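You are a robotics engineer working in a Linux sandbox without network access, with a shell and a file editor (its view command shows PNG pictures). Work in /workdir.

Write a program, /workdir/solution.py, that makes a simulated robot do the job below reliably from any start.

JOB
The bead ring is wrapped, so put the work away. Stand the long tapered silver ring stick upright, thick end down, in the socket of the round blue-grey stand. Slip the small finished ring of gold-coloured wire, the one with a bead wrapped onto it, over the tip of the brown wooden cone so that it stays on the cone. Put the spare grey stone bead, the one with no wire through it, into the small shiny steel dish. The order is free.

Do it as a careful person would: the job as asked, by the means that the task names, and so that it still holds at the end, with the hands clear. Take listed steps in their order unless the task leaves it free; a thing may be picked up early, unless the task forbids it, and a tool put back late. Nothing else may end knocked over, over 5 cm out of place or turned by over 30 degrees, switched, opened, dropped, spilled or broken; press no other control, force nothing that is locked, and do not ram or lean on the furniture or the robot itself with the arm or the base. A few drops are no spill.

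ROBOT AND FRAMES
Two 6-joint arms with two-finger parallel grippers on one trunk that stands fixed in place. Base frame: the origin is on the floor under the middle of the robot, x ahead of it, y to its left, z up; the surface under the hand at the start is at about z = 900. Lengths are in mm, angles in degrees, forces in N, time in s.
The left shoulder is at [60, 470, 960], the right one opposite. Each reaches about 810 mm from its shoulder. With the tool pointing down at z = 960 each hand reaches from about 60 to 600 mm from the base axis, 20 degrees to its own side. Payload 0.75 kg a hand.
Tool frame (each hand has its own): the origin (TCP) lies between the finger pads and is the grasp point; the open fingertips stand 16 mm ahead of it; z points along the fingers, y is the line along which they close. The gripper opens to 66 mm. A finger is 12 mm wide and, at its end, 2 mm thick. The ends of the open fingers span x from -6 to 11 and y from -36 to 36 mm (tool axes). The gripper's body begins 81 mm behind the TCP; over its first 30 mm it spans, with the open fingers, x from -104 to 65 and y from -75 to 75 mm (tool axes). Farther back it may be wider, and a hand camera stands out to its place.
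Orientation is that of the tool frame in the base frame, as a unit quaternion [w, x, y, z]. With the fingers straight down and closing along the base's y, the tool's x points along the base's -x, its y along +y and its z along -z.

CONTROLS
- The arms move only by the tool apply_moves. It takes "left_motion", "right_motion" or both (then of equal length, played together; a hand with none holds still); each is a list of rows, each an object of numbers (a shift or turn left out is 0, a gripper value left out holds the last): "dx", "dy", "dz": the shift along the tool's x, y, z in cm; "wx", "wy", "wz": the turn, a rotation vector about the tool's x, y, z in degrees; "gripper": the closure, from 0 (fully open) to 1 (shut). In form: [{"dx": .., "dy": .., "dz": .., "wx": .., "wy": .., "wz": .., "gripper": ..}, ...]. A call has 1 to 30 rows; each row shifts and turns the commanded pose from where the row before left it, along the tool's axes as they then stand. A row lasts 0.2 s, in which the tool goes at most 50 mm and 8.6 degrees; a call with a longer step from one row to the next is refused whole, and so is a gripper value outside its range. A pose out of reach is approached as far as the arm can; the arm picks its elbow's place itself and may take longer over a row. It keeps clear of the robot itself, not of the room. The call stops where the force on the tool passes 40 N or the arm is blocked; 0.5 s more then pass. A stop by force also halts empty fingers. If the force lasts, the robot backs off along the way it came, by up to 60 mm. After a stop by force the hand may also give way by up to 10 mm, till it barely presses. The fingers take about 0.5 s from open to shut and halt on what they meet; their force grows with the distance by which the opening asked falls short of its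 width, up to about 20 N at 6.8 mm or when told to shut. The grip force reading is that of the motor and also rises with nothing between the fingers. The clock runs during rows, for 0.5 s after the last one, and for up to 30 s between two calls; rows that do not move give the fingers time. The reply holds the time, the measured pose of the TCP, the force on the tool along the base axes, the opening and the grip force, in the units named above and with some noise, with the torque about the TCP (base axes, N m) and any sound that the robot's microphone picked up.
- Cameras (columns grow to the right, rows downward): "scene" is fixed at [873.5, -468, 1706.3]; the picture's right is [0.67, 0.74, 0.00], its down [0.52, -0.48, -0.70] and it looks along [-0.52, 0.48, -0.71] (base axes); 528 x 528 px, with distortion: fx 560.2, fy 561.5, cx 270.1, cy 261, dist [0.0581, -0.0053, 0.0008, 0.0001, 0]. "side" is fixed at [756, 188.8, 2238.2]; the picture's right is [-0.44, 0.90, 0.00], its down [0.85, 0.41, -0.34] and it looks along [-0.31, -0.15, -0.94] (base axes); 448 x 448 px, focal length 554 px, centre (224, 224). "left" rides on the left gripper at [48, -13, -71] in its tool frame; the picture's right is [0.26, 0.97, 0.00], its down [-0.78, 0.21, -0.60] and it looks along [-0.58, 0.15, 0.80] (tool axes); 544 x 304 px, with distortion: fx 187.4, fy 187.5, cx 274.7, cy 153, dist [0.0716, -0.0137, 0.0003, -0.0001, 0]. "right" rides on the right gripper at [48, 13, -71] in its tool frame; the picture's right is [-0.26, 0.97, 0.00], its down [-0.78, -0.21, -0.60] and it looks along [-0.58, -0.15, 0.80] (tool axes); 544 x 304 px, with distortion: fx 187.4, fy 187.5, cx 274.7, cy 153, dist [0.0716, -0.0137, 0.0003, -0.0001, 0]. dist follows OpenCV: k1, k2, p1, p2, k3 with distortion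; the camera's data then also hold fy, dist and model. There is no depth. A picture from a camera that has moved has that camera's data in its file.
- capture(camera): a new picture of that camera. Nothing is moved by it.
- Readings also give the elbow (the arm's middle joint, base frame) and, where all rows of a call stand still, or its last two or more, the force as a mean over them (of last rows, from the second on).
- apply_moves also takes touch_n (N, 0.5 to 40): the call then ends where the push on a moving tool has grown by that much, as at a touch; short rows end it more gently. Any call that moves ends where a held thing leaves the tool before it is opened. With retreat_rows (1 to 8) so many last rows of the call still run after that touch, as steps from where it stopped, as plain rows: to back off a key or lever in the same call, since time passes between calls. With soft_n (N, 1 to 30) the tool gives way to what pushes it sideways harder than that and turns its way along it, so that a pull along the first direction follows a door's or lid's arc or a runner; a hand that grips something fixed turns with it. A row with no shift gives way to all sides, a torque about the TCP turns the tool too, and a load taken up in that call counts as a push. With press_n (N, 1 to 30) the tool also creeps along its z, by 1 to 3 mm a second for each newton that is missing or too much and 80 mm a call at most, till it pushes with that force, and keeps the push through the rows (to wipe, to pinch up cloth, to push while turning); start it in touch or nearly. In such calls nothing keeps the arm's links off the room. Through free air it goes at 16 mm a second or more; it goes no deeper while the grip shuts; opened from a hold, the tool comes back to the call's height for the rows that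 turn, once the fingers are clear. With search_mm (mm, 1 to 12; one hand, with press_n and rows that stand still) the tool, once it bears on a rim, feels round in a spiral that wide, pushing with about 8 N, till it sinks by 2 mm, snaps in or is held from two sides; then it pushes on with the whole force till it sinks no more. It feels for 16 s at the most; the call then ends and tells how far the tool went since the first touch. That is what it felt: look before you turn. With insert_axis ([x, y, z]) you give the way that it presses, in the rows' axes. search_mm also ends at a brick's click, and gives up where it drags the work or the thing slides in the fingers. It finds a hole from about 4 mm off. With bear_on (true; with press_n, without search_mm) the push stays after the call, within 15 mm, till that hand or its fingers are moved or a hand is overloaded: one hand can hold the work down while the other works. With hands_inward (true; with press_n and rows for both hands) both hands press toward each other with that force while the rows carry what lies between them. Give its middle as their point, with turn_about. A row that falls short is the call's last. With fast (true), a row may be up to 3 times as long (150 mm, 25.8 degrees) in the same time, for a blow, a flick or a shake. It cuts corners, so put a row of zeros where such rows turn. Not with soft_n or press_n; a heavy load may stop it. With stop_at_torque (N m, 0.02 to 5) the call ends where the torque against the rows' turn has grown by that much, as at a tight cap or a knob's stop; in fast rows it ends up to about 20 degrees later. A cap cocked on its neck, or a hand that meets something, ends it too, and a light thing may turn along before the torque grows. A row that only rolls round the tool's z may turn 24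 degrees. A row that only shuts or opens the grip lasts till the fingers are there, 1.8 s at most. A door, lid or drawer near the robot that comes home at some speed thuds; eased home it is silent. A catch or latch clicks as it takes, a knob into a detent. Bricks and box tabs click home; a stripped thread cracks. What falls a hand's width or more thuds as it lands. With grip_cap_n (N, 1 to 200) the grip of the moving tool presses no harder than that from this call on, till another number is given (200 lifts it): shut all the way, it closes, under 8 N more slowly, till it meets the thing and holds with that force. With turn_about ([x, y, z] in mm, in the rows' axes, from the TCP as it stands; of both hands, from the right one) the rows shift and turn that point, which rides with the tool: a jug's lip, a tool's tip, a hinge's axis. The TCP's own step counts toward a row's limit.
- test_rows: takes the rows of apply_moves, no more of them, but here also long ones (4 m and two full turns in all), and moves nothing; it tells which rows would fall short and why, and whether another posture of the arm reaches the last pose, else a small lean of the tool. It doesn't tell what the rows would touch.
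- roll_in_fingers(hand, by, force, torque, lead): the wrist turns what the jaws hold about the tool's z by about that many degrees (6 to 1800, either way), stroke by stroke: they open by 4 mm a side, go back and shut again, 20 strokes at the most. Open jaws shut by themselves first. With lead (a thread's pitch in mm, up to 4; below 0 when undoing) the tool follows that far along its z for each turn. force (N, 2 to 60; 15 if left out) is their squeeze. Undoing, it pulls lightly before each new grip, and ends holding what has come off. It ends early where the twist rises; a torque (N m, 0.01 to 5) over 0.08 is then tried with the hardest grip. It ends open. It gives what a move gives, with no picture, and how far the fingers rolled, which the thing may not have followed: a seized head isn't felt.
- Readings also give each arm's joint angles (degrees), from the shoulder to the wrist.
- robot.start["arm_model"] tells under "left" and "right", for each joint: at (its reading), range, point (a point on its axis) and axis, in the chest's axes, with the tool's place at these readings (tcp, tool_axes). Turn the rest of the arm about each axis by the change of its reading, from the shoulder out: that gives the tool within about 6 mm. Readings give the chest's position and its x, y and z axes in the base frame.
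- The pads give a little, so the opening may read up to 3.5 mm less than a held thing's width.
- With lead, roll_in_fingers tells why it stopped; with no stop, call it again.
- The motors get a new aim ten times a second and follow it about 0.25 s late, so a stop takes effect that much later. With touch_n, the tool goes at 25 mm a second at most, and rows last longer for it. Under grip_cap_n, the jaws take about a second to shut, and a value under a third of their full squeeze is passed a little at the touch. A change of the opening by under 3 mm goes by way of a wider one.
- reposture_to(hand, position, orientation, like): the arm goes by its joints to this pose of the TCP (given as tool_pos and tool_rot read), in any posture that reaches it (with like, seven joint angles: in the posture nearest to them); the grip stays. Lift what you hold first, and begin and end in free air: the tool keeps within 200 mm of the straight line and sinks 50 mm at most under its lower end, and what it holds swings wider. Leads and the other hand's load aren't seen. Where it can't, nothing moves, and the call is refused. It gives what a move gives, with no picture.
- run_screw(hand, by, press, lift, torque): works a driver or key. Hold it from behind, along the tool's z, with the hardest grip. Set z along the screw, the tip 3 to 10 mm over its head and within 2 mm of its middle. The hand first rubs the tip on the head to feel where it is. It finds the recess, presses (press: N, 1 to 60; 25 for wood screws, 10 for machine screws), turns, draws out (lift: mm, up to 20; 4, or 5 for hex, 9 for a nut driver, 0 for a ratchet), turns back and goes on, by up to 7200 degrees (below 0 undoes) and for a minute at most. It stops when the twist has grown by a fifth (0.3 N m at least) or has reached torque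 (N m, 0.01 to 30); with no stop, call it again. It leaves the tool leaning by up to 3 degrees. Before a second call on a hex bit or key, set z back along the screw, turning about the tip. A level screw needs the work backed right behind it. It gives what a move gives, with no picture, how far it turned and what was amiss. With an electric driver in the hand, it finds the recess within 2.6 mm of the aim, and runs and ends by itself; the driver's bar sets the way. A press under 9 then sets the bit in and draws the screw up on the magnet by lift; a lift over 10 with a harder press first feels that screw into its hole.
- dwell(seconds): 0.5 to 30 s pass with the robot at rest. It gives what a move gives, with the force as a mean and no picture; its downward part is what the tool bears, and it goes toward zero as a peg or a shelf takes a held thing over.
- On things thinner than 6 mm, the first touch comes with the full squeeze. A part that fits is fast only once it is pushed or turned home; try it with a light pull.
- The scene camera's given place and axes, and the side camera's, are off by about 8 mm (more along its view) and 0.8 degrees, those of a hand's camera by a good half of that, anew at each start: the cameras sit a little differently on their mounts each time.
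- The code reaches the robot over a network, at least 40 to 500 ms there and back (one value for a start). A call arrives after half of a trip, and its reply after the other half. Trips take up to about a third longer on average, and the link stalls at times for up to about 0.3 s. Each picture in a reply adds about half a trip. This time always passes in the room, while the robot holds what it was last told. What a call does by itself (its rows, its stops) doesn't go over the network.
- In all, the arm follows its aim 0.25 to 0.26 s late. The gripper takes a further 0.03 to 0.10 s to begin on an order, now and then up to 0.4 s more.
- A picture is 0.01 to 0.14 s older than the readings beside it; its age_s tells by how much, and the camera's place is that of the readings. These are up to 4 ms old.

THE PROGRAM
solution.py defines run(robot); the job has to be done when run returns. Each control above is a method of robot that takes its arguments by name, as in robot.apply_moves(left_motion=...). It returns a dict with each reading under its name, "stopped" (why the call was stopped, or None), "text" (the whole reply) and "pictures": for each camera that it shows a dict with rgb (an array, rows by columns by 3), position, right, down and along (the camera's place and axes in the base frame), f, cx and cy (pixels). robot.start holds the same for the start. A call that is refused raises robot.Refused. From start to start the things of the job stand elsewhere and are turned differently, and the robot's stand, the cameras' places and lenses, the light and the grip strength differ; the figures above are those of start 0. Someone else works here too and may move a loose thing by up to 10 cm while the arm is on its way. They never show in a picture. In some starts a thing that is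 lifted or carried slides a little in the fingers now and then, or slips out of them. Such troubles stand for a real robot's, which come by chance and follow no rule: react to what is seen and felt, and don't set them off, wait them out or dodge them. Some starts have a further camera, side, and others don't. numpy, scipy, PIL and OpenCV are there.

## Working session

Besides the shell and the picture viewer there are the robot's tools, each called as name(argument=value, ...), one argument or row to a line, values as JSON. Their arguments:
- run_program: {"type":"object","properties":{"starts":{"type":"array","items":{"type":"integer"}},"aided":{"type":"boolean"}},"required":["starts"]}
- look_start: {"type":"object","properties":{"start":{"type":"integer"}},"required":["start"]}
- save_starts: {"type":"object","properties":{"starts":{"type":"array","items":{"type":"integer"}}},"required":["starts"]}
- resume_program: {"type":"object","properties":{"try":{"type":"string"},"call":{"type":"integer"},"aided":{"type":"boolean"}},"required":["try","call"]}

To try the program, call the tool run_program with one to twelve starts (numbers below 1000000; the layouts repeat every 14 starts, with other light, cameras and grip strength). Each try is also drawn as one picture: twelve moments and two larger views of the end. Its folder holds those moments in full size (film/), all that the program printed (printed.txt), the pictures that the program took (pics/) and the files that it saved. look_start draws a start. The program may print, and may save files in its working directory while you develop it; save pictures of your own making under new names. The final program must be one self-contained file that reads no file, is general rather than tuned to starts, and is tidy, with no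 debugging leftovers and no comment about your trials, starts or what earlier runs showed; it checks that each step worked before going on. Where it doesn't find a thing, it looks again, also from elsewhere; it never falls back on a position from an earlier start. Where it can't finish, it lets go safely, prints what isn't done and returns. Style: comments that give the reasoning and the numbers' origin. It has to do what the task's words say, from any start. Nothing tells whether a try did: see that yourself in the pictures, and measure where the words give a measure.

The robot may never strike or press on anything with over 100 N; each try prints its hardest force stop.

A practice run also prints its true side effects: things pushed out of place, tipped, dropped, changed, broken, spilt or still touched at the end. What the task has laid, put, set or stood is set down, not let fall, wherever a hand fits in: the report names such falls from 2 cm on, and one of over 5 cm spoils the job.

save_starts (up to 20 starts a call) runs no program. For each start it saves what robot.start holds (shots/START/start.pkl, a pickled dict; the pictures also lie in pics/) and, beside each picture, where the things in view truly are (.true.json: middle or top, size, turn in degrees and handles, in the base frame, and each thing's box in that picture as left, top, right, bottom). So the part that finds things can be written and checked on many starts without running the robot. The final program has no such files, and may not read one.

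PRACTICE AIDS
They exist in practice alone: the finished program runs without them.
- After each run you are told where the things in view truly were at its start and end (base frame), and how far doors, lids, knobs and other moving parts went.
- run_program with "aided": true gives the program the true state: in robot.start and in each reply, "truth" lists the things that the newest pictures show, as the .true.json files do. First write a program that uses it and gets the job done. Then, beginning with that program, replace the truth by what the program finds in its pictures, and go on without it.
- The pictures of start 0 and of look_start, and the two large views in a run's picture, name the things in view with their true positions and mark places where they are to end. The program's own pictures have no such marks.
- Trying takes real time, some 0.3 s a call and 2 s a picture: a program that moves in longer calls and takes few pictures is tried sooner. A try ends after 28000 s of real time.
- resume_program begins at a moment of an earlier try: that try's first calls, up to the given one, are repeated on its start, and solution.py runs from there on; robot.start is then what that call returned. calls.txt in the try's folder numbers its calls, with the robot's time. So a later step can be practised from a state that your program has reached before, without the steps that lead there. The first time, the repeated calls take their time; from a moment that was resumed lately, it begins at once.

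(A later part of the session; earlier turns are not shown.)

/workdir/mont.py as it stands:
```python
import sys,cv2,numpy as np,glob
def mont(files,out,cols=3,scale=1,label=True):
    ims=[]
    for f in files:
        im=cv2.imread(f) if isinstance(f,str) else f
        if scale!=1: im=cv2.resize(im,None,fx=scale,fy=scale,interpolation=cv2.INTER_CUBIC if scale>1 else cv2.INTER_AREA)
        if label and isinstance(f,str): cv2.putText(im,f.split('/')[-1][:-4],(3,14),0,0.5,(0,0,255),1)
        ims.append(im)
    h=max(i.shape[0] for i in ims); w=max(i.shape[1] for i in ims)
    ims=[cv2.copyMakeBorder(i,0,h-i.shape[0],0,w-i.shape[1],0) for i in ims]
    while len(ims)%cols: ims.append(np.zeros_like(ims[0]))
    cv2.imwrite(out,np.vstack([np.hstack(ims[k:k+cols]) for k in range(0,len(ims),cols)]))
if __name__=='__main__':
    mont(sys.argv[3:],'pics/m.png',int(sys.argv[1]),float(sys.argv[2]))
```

```bash
cd /workdir && cat src/h_jobs.py; cat dev/wrap.py; cat rp.py
```

```text
# ---------------------------------------------------------------- the three jobs

WIDTHS = dict(bead=(3, 16), ring=(15, 24), stick=(17, 27))  # openings at which a thing is held
BALANCE = 105.0  # the stick's centre of mass, from its thick end


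def holds(arm, name):
    return WIDTHS[name][0] < arm.gap < WIDTHS[name][1]


def check_hold(arm, name):
    if not holds(arm, name):
        raise Trouble(f'the {name} is not in the fingers (opening {arm.gap} mm)')


def grasp(bench, arm, name, target, choices, opening, force=200):
    """Closes the fingers on a lying thing."""
    arm.opening = opening
    goal = bench.approach(arm, name, target, choices, 35)
    for _ in range(4):
        arm.line(raised(goal(), 14))
        arm.settle(raised(goal(), 14), 1.5)
        # The small things are held by the very tips, so the bench itself sets their height.
        arm.line(raised(goal(), 0 if name == 'stick' else -4), step=5, free=False)
        arm.follow([arm.q], free=False)
        bench.look(arm, name)
        off = (inv(arm.tool()) @ goal())[:3, 3]
        if abs(off[0]) < (5 if name == 'stick' else 2) and abs(off[1]) < 3.5:
            break
        if norm(off) > 15:
            raise Trouble(f'the {name} has moved')
        arm.line(raised(arm.tool(), 14))
    arm.grip(0, force)
    bench.hold(name, arm)
    check_hold(arm, name)


def lift(arm, name, height):
    arm.line(raised(arm.tool(), height), step=10)
    check_hold(arm, name)


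def let_go(bench, arm, name, extra):
    """Opens the fingers by so much more than the thing needs."""
    check_hold(arm, name)
    bench.lay(name, numbers(bench.place(name)))
    arm.grip(min(66, arm.gap + extra))


def fetch(bench, name, goal):
    """Finds a thing and returns the arm that reaches both it and its goal best."""
    bench.inspect(name, near=bench.where(goal))
    return bench.nearest(bench.where(name), bench.where(goal))


def take_bead(bench):
    arm = fetch(bench, 'bead', 'dish')

    def across(tilt, turn):
        x, y, _, _, _, yaw = bench.belief['bead']
        return pose((x, y, TABLE + 5 * abs(np.sin(np.radians(tilt))))) @ aim(yaw + turn, tilt) @ pose(-TIP)
    choices = [(cost, (tilt, turn + half)) for cost, (tilt, turn) in leans(30, (0, 25, -25), True) for half in (0, 180)]
    grasp(bench, arm, 'bead', across, choices, 32)
    lift(arm, 'bead', 25)


def put_bead(bench, arm):
    def inside(tilt, turn):
        X = bench.where('dish')
        return raised(pose(X), 8) @ aim(arm.azimuth(X) + turn, tilt) @ pose(-TIP)
    goal = bench.approach(arm, 'dish', inside, leans(30, range(-90, 91, 30)), 45)
    arm.line(goal(), step=8, free=False)
    let_go(bench, arm, 'bead', 14)
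    arm.line(raised(arm.tool(), 45))
    arm.grip(66)
    bench.look(arm, 'dish')
    bench.inspect('dish', arm)


def take_ring(bench):
    arm = fetch(bench, 'ring', 'cone')

    def across(tilt, turn):
        x, y, _ = carry(bench.place('ring'), [(-LOOP, 0, 0)])[0]
        yaw = bench.belief['ring'][5] + 180 + turn
        return pose((x, y, TABLE + 5 * abs(np.sin(np.radians(tilt))))) @ aim(yaw, tilt) @ pose(-TIP)
    choices = [(cost + half / 30, (tilt, turn + half)) for cost, (tilt, turn) in leans(15, (0, 15, -15), True) for half in (0, 180)]
    grasp(bench, arm, 'ring', across, choices, 38, force=10)
    lift(arm, 'ring', 25)
    bench.look(arm, 'ring')


def put_ring(bench, arm):
    def around(tilt, turn):
        X, loop = bench.where('cone'), carry(frame(bench.belief['ring']), [(-LOOP, 0, 0)])[0]
        return raised(pose(X), 52) @ aim(arm.azimuth(X) + turn, tilt) @ pose(-loop)
    goal = bench.approach(arm, 'cone', around, leans(50, range(-90, 91, 30)), 50)
    arm.line(raised(goal(), 34))
    arm.settle(raised(goal(), 34), 1.2)
    bench.look(arm, 'cone')
    arm.settle(raised(goal(), 34), 1.2)
    arm.line(goal(), step=5, free=False)
    bench.look(arm)
    let_go(bench, arm, 'ring', 16)
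    arm.line(raised(arm.tool(), 45))
    arm.grip(66)
    bench.look(arm, 'cone')
    bench.inspect('cone', arm)


def stick_grip(bench, along):
    """The target for a grip so many mm from the stick's thick end."""
    def across(tilt, turn):
        X = carry(bench.place('stick'), [(along, 0, 0)])[0]
        return pose(X) @ aim(bench.belief['stick'][5] + turn, tilt) @ pose((-TIP[0], 0, -10))
    return across


def draw_near(bench, arm):
    """Draws the stick by its handle to where the hand reaches its balance point from above."""
    choices = [(cost + half / 30, (tilt, half)) for cost, (tilt, _) in leans(40, (0,), True) for half in (0, 180)]
    yaw, wanted = bench.belief['stick'][5], raised(stick_grip(bench, BALANCE)(0, 0), 75)
    ends = carry(bench.place('stick'), SPINE)
    grasp(bench, arm, 'stick', stick_grip(bench, 35), choices, 52)
    start, ways = raised(arm.tool(), 8), []
    for angle in range(0, 360, 15):
        for length in range(20, 320, 15):
            shift = length * heading(yaw + angle)
            if (on_bench(ends + shift - (55, 0, 0)).all() and arm.joints(pose(shift) @ wanted, 16) is not None
                    and arm.joints(pose(shift) @ start, 11) is not None):
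                room = bench.room(arm, np.array([pose(t * shift) @ start for t in eased(10)]), 'stick')
                ways.append((length + 2 * abs(shift @ heading(yaw + 90)) + 20 * max(20 - room, 0), angle, shift))
                break
    if ways:
        arm.line(start, step=5)
        arm.line(pose(min(ways)[2]) @ start, step=15)
        arm.line(pose(min(ways)[2]) @ raised(start, -8), step=4, free=False)
    let_go(bench, arm, 'stick', 28)
    arm.line(raised(arm.tool(), 35))


def take_stick(bench):
    arm = fetch(bench, 'stick', 'stand')
    balanced, upright = stick_grip(bench, BALANCE), [(0, (0, 0))]
    if not bench.choose(arm, balanced, upright, (0, 60), 'stick'):
        draw_near(bench, arm)
        bench.look(arm, 'stick')
    grasp(bench, arm, 'stick', balanced, upright, 50)
    lift(arm, 'stick', 50)
    bench.look(arm, 'stick')


def put_stick(bench, arm):
    eyes = bench.other(arm)

    def upright(turn):
        """The stick stands plumb with its thick end in the mouth of the socket."""
        X, held = bench.where('stand'), frame(bench.belief['stick'])
        R = aim(arm.azimuth(X) + turn, 90)
        lean = np.cross((R @ held)[:3, 0], (0, 0, 1))
        return raised(pose(X), 60) @ pose(turn=np.degrees(np.arcsin(norm(lean))) * unit(lean + 1e-12)) @ R @ pose(-held[:3, 3])

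    def view(turn):
        X, yaw = bench.where('stand'), eyes.azimuth(bench.where('stand')) + turn
        return raised(pose(X - 110 * heading(yaw)), 140) @ aim(yaw, 45)

    def offset():
        return bench.where('stick') - bench.where('stand') - (0, 0, 60)

    choice = bench.choose(arm, upright, [(abs(turn) / 10, (turn,)) for turn in range(-40, 41, 10)], (35, -50), 'stand')
    if choice is None:
        raise Trouble('the stand is out of reach')
    arm.travel(raised(upright(*choice), 35), speed=4)
    check_hold(arm, 'stick')
    eyes.opening = 66
    for turn in (-25, 25):
        eyes.travel(view(turn))
        bench.look(eyes, 'stand', 'stick')
        print('   offset', offset(), 'axis', bench.place('stick')[:3, 0] * 57.3, 'held', bench.belief['stick'])
    for attempt in range(12):
        T = raised(upright(*choice), 7)
        arm.line(T, step=8)
        arm.settle(T, 0.6, bench.belief['stick'][:3], 4)
        print('   offset before look', offset())
        eyes.travel(view(25 if attempt % 2 else -25))
        bench.look(eyes, 'stand', 'stick')
        print('   offset', offset(), 'axis', bench.place('stick')[:3, 0] * 57.3, 'held', bench.belief['stick'])
        if norm(offset()[:2]) > 1.0:
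            continue
        down = np.degrees((offset()[2] + 8) / arm.distance(bench.where('stand')))
        arm.follow(arm.q + np.outer(eased(4), (0, down, 0, 0, 0, 0)), free=False)
        print('   PECK offset before look', offset())
        bench.look(eyes, 'stand', 'stick')
        print('   PECK offset', offset(), 'axis', bench.place('stick')[:3, 0] * 57.3, 'held', bench.belief['stick'])
        if offset()[2] < -3.5:
            break
        arm.follow(arm.q - np.outer(eased(4), (0, down, 0, 0, 0, 0)), free=False)
    else:
        raise Trouble('the stick does not go into the socket')
    arm.line(raised(upright(*choice), -50), step=4, free=False)
    arm.follow([arm.q], free=False)
    bench.look(eyes, 'stand', 'stick')
    print('   DOWN offset', offset(), 'axis', bench.place('stick')[:3, 0] * 57.3, 'held', bench.belief['stick'])
    arm.grip(66)
    standing = numbers(bench.place('stick'))
    del bench.holder['stick']
    bench.belief.reset('stick', 0, standing)
    arm.line(raised(arm.tool() @ pose((0, 0, -70)), 20))
    bench.look(eyes, 'stand')
    eyes.line(eyes.tool() @ pose((0, 0, -50)))


def survey(bench):
    left, right = bench.arms
    bench.inspect('cone')
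    bench.inspect('stand', left)
    bench.inspect('stand', right)
    bench.inspect('stick')
    bench.inspect('dish')


def run(robot):
    bench = Bench(robot)
    survey(bench)
    for name, take, put in (('bead', take_bead, put_bead), ('ring', take_ring, put_ring), ('stick', take_stick, put_stick)):
        try:
            take(bench)
            put(bench, bench.holder[name])
        except Trouble as why:
            print('TROUBLE', why)
            return
    for arm in bench.arms:
        bench.park(arm)


# ================= development wrapper
import pickle, time as _time, traceback, os
np.set_printoptions(suppress=True, linewidth=220, precision=2)
LOG = []
class Spy:
    def __init__(s, robot):
        s._r = robot; s.start = robot.start; s.Refused = robot.Refused; LOG.append(('start', {}, robot.start)); s.t = 0
    def __getattr__(s, n):
        def f(**kw):
            r = getattr(s._r, n)(**kw); LOG.append((n, kw, r)); s.t = r.get('time', s.t)
            if r.get('stopped'): print('   !! stopped', r['stopped'])
            for k in r:
                if 'sound' in k or 'hear' in k: print('   ~~', k, r[k])
            return r
        return f
_say = []
_search = search
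def search(pic, shape, base, start, spread):
    v, sc = _search(pic, shape, base, start, spread)
    n = getattr(shape, '__name__', '?').replace('_shape', '').replace('<lambda>', 'fing')
    if sc > 0.4 or not (np.any(start) or np.max(spread) == 14): _say.append(f"{n}{'*' if np.any(start) or np.max(spread) == 14 else ''}:{sc:.2f}")
    return v, sc
_fit = Belief.fit
def fit(self, pic, shape, seen, T):
    T0 = seen(); x0 = self.x.copy(); P = self.P.copy()
    ok = _fit(self, pic, shape, seen, T)
    d = self.x - x0
    m = d @ np.linalg.pinv(P, 1e-10, hermitian=True) @ d if ok else -1
    X, uv, nn = matches(pic, shape, seen(), 1.5)
    rms = np.sqrt(np.mean(((pic.pixels(carry(seen(), X)) - uv) * nn).sum(-1) ** 2)) if len(X) else -1
    _say.append(f"[{'m%.0f' % m if ok else 'NO'} d{norm((seen() - T0)[:3, 3]):.1f} n{len(X)} r{rms:.2f}]")
    return ok
Belief.fit = fit
_look = Bench.look
def overlay(bench, arm, data, file, sc=2):
    pic = Picture(data); pic.pose = arm.camera()
    im = cv2.resize(np.ascontiguousarray(data['rgb'][..., ::-1]), None, fx=sc, fy=sc, interpolation=cv2.INTER_CUBIC)
    todo = [(raised_stick_shape if n == 'stick' and abs(bench.place(n)[2, 3] - 912.5) + abs(bench.place(n)[2, 0]) * 10 > 1 else SHAPES[n], bench.place(n)) for n in SHAPES if n in bench.belief]
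    todo.append((lambda e: fingers_shape(arm.gap), arm.tool()))
    for shape, T in todo:
        T = inv(pic.pose) @ T
        for X, t, cue in shape(inv(T)[:3, 3]):
            if len(X) == 0: continue
            for u in pic.pixels(carry(T, X)):
                if abs(u).max() < 2000:
                    a = ((u + .5) * sc - .5).round().astype(int)
                    im[max(a[1], 0):max(a[1] + 1, 0), max(a[0], 0):max(a[0] + 2, 0)] = (255, 0, 255)
    cv2.imwrite(file, im, [cv2.IMWRITE_JPEG_QUALITY, 92])
def look(self, arm, *names, **kw):
    _say.clear(); t0 = _time.process_time()
    r = _look(self, arm, *names, **kw)
    n = len(LOG) - 1; LOG[-1][1]['names'] = names
    print(f"  LOOK {n} {arm.side[0]} {names} {'ok' if r else 'MISS'} {_time.process_time() - t0:.1f}s", *_say)
    overlay(self, arm, LOG[-1][2]['pictures'][arm.side], f'o{n:03d}.jpg')
    return r
Bench.look = look
_follow = Arm.follow
def follow(self, path, **kw):
    import sys
    who = sys._getframe(1).f_code.co_name + '<' + sys._getframe(2).f_code.co_name
    q0 = self.q
    try: _follow(self, path, **kw)
    finally:
        r = LOG[-1][2]; goal = self.forward(path[-1] + self.error())
        if VERBOSE: print(f"{len(LOG) - 1:3d} {self.side[0]} t={self.bench.robot.t:.0f} {who:22s} to={goal[:3, 3].round(0)} err={(self.tool() - goal)[:3, 3].round(1)} res={(self.q - path[-1]).round(1)} sag={self.sag.round(1)} f={np.array(r.get(self.side + '_mean force', r.get(self.side + '_force', 0))).round(0)} gap={self.gap}")
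Arm.follow = follow
_grip = Arm.grip
def grip(self, *a, **kw):
    _grip(self, *a, **kw); print(f"{len(LOG) - 1:3d} {self.side[0]} GRIP {a} gap={self.gap} gf={LOG[-1][2][self.side + '_grip_force']} tip={carry(self.tool(), [TIP])[0].round(1)}")
Arm.grip = grip
_hold = Bench.hold
def hold(self, name, arm):
    LOG[-1][1].setdefault('events', []).append(('hold', name, arm.side)); _hold(self, name, arm)
Bench.hold = hold
_lay = Bench.lay
def lay(self, name, v):
    if name in self.holder: LOG[-1][1].setdefault('events', []).append(('lay', name, ''))
    _lay(self, name, v)
Bench.lay = lay
_init = Bench.__init__
BENCH = []
def init(self, robot):
    _init(self, robot); BENCH.append(self)
Bench.__init__ = init
VERBOSE = True
_run = run
def run(robot):
    try: _run(Spy(robot))
    except Exception: print(traceback.format_exc())
    finally:
        if BENCH:
            b = BENCH[-1].belief
            for n, i in b.slots.items(): print(n, b[n], np.sqrt(np.abs(np.diag(b.P)[i])))
        print('CPU', _time.process_time())
        pickle.dump(LOG, open('log.pkl', 'wb'))
"""replay(dir, upto): rebuilds the belief from a logged run with the present source."""
import glob, os, re, sys, pickle
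exec(''.join(open(f).read() for f in sorted(glob.glob('/workdir/src/[a-z]_*.py')))+open('/workdir/dev/wrap.py').read())
from mont import mont
def replay(d, upto=9999, out='/tmp/rp', skip=False):
    log=pickle.load(open(f'/workdir/runs/{d}/log.pkl','rb'))
    names={int(m[1]):eval(m[2]) for m in re.finditer(r'LOOK (\d+) . (\(.*?\))',open(f'/workdir/runs/{d}/printed.txt').read())}
    class R:
        start=log[0][2]; Refused=Exception
        def capture(s,camera): return s.now
    r=R(); LOG.clear(); LOG.append(log[0]); b=Bench(r); os.makedirs(out,exist_ok=True); os.chdir(out)
    for i,(n,kw,rep) in enumerate(log[1:upto+1],1):
        LOG.append((n,dict(kw),rep))
        if n=='capture':
            r.now=rep
            if i in names:
                a=b.arms[kw['camera']=='right']
                if skip and i==upto: a.reading=Picture(rep['pictures'][a.side]).pose@inv(a.mount); break
                b.look(a,*names[i])
        else:
            for a in b.arms: a.read(rep)
        for e,name,side in kw.get('events',[]):
            if e=='hold': b.hold(name,b.arms[side=='right']); print('HOLD',name,carry(b.holder[name].tool(),[TIP]))
            elif name in b.holder: b.lay(name,numbers(b.place(name)))
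    os.chdir('/workdir')
    return b,log
def true_of(rep):
    t=rep['truth']; return {x['name']:x for x in (t['things'] if isinstance(t,dict) else t)}
def draw(data,pic,shape,T,sc=3,box=None):
    im=cv2.resize(np.ascontiguousarray(data['rgb'][...,::-1]),None,fx=sc,fy=sc,interpolation=cv2.INTER_CUBIC)
    T=inv(pic.pose)@T
    for X,t,cue in shape(inv(T)[:3,3]):
        uv,nn=traced(pic,T,X,t); m=rate(pic,cue,uv,nn,1.0)
        for u,k in zip(uv,m):
            if abs(u).max()<2000: cv2.circle(im,tuple(((u+.5)*sc-.5).round().astype(int)),1,(0,200,0) if k>.4 else (0,0,255),-1)
    return im if box is None else im[box[1]*sc:box[3]*sc,box[0]*sc:box[2]*sc]
if __name__=='__main__':
    replay(sys.argv[1],int(sys.argv[2]) if len(sys.argv)>2 else 9999)
```

View /workdir/pics/m.png

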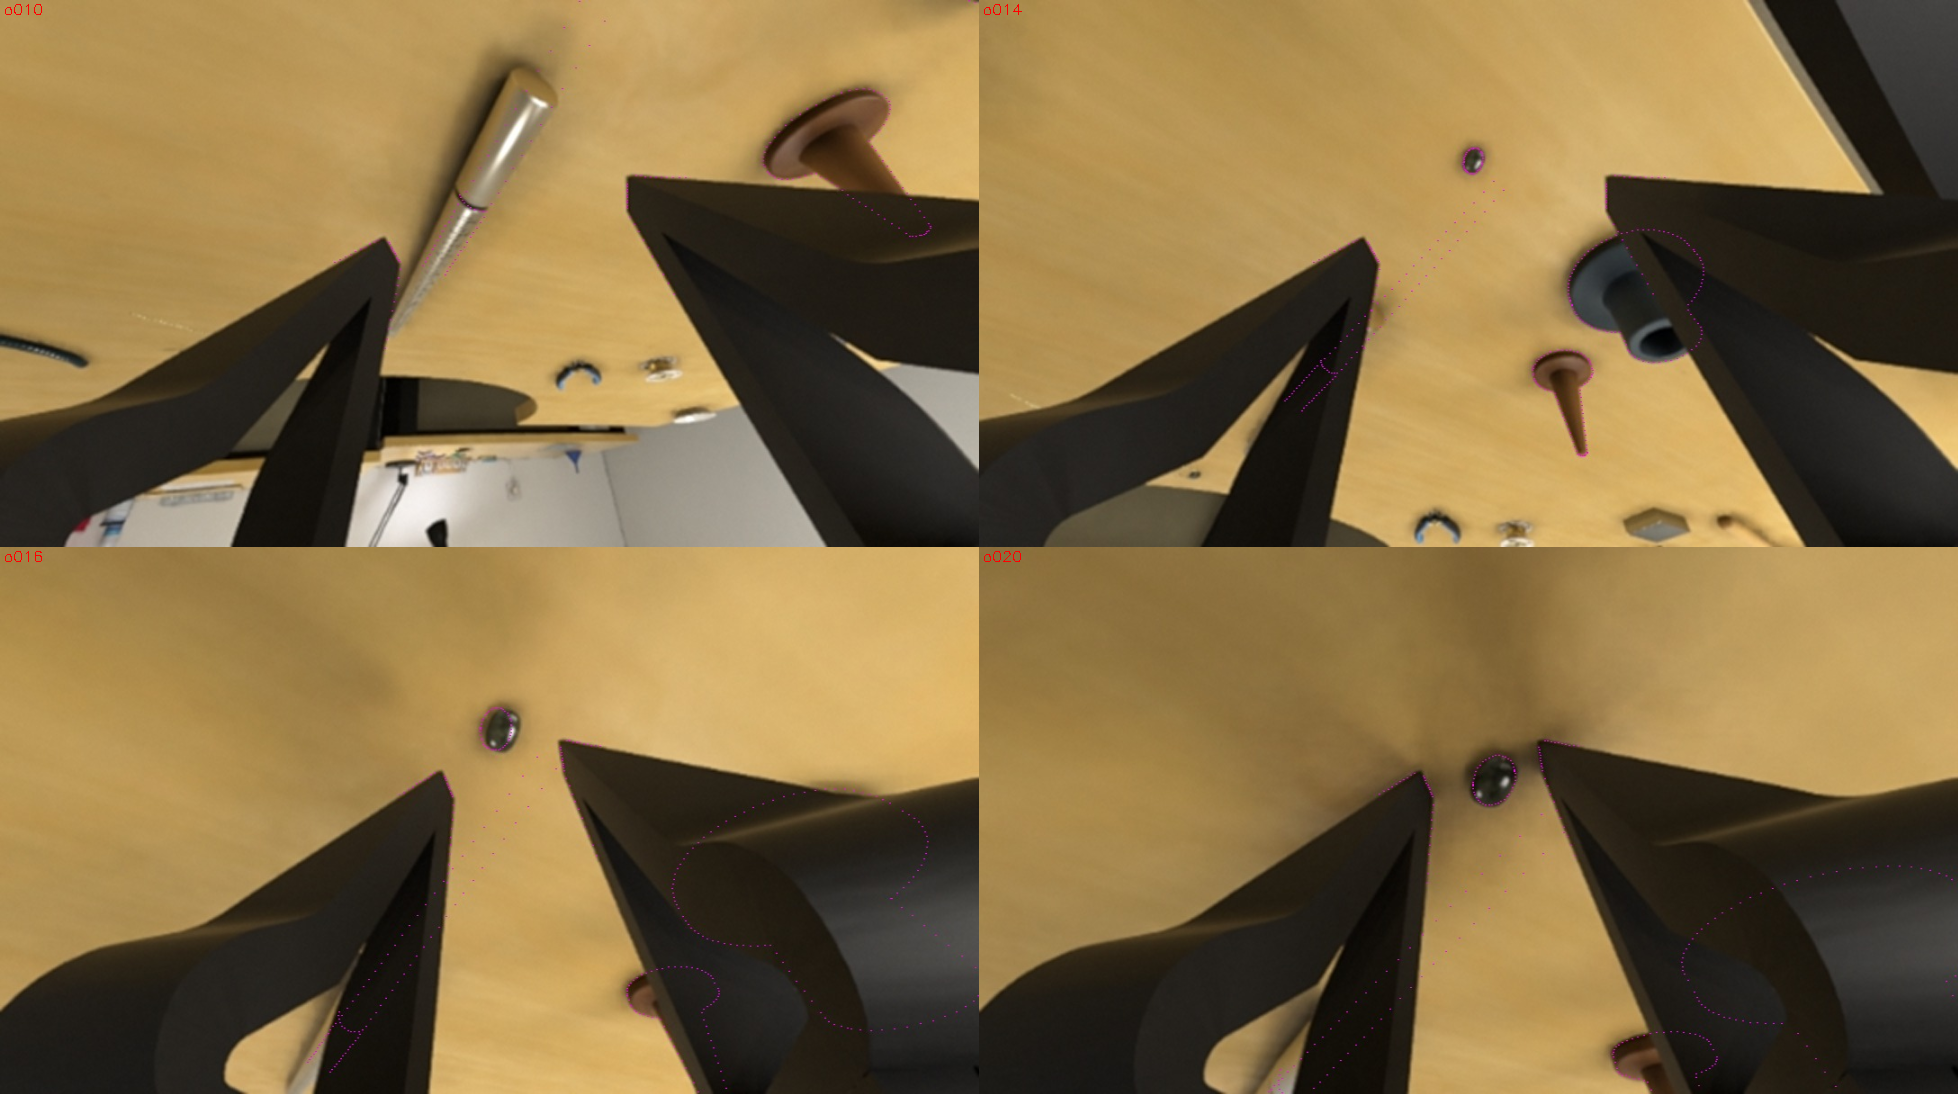

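```bash
cd /workdir && ls runs && cat runs/009_start10/printed.txt | cut -c1-230
```

```text
002_start0
003_start0
004_start1
004_start2
004_start4
005_start1
006_start1
008_start1
008_start4
009_start0
009_start1
009_start10
  1 r t=4 travel<park            to=[ 300. -470. 1150.] err=[ 0.4 -2.4 -2.6] res=[-1.2  0.3  0.2  0.8  0.  -1.3] sag=[ 0.6 -0.2 -0.1 -0.5 -0.   0.6] f=[-0.  2. -1.] gap=65.7
  2 l t=8 travel<inspect         to=[ 450.  132. 1030.] err=[ 1.3 -1.3 -2.4] res=[-0.1  0.8 -0.9  0.4  0.5 -0.2] sag=[ 0.1 -0.5  0.6 -0.2 -0.3  0.1] f=[-5.  4. -3.] gap=66.2
  LOOK 3 l ('cone',) ok 1.7s fing:0.97 [m3 d6.0 n60 r0.23] stand*:0.68 [m2 d4.4 n42 r0.24] cone*:0.77 [m0 d1.0 n65 r0.26] dish*:0.71 stand*:0.79
  4 l t=13 travel<inspect         to=[ 349.   84. 1030.] err=[ 0.7  0.4 -5.6] res=[ 0.   0.4  0.5 -0.2 -0.3  0.1] sag=[ 0.1 -0.7  0.3 -0.1 -0.1  0.1] f=[ 6. -7.  1.] gap=66.2
  LOOK 5 l ('stand',) ok 0.8s stand:0.88 [m0 d0.3 n86 r0.19] cone:0.47 [m0 d0.3 n42 r0.27] dish*:0.83 stand*:0.89
  6 l t=18 travel<park            to=[ 300.  470. 1150.] err=[-2.7  2.9 -0.3] res=[-1.6 -0.8  0.7  1.  -0.3 -1.3] sag=[ 0.7 -0.2 -0.2 -0.7  0.1  0.7] f=[4. 1. 4.] gap=66.2
  7 r t=24 travel<inspect         to=[ 333.   28. 1031.] err=[-1.   0.5  0.5] res=[ 0.4 -0.   0.  -0.7  0.   0.6] sag=[ 0.4 -0.1 -0.1 -0.1 -0.   0.2] f=[-11. -22. -10.] gap=65.7
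  LOOK 8 r ('stand',) ok 0.8s fing:0.99 [m2 d4.6 n60 r0.35] stand:0.82 [m1 d5.2 n94 r0.26] cone:0.89 [m0 d2.4 n86 r0.24] dish*:0.47
  9 r t=31 travel<inspect         to=[ 504.  -97. 1031.] err=[-1.1  4.6 -9.1] res=[ 0.3  1.2 -0.5  0.4  0.2 -0. ] sag=[ 0.2 -0.7  0.2 -0.3 -0.2  0.2] f=[9. 9. 3.] gap=65.7
  LOOK 10 r ('stick',) ok 1.8s cone:0.62 [m1 d1.7 n60 r0.27] lying_stick*:0.46 lying_stick*:0.42 lying_stick*:0.58 [m0 d1.9 n46 r0.76]
 11 r t=39 travel<inspect         to=[ 443. -326. 1030.] err=[-1.1  0.5 -1.6] res=[-0.2  0.1  0.1  0.5  0.1 -0.4] sag=[ 0.3 -0.8  0.1 -0.6 -0.2  0.5] f=[6. 2. 2.] gap=65.7
  LOOK 12 r ('dish',) ok 0.4s dish*:0.92 [m0 d0.3 n72 r0.27]
 13 r t=44 travel<inspect         to=[ 347.  -81. 1030.] err=[-0.2 -0.3  6.9] res=[ 0.2 -0.6 -0.4 -0.5  0.3  0.5] sag=[ 0.2 -0.5  0.3 -0.3 -0.4  0.2] f=[2. 1. 4.] gap=65.7
  LOOK 14 r ('bead',) ok 0.8s stand:0.57 [m0 d1.0 n57 r0.26] cone:0.92 [m1 d1.0 n85 r0.26] bead*:0.72 [m0 d2.2 n40 r0.59]
 15 r t=48 travel<approach        to=[366. -72. 951.] err=[-0.8  0.6  1.4] res=[ 0.2 -0.2  0.2 -0.1 -0.3  0.1] sag=[ 0.1 -0.3  0.2 -0.2 -0.2  0.1] f=[1. 2. 1.] gap=32.2
  LOOK 16 r ('bead',) ok 1.0s stand:0.06 cone:0.48 [m0 d1.8 n30 r0.33] bead:0.56 [m2 d1.8 n38 r0.63]
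 17 r t=51 line<grasp             to=[365. -73. 931.] err=[-0.3  0.5  0.5] res=[ 0.1 -0.1  0.  -0.2 -0.1 -0. ] sag=[-0.  -0.3  0.2 -0.1 -0.2  0.1] f=[5. 6. 3.] gap=32.2
 18 r t=54 line<grasp             to=[365. -72. 913.] err=[0.5 0.2 4.4] res=[-0.1 -0.4 -0.2  0.1  0.1 -0.1] sag=[-0.  -0.3  0.2 -0.1 -0.2  0.1] f=[ 8. 10.  8.] gap=31.9
 19 r t=56 grasp<take_bead        to=[366. -72. 917.] err=[-0.1 -0.5 -0.2] res=[0.  0.  0.1 0.  0.  0. ] sag=[-0.  -0.3  0.2 -0.1 -0.2  0.1] f=[4. 5. 2.] gap=31.9
  LOOK 20 r ('bead',) ok 1.1s stand:0.00 cone:0.47 [m1 d1.4 n24 r0.44] bead:0.61 [m13 d2.7 n35 r0.90]
 21 r GRIP (0, 200) gap=1.7 gf=21.2 tip=[366.7 -75.7 899.1]
TROUBLE the bead is not in the fingers (opening 1.7 mm)
left mount [-0.76 -0.82 -5.85 -0.02 -0.19 -0.54] [0.65 0.61 0.58 0.34 0.33 0.14]
left offsets [-0.93  0.06 -0.    3.26 -1.44 -0.42] [0.27 0.33 0.49 0.43 0.53 0.7 ]
left play [-0.  0.  0.  0. -0. -0.] [0.12 0.2  0.2  0.35 0.35 0.45]
right mount [-2.12 -1.84  3.58 -0.27 -0.18  0.31] [0.58 0.52 0.45 0.33 0.32 0.12]
right offsets [-0.03  0.06  0.31 -1.34 -1.05 -1.24] [0.27 0.31 0.47 0.39 0.47 0.72]
right play [-0.08  0.    0.09 -0.28 -0.09  0.03] [0.1  0.15 0.17 0.27 0.31 0.32]
stand [364.48  76.87 900.     0.    -0.     0.  ] [1.95 1.76 0.28 0.   0.   0.  ]
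cone [469.52 116.35 899.92  -0.    -0.     0.  ] [2.18 1.85 0.28 0.   0.   0.  ]
stick [649.66 -64.54 912.5    0.     1.4  177.74] [2.81 2.4  0.3  0.   0.   0.58]
dish [ 462.21 -336.07  899.99   -0.      0.      0.  ] [3.04 2.56 0.3  0.   0.   0.  ]
bead [   2.64    0.     12.47  179.69   -0.76 -148.96] [2.  1.  1.5 3.  8.  8. ]
CPU 15.584537
```

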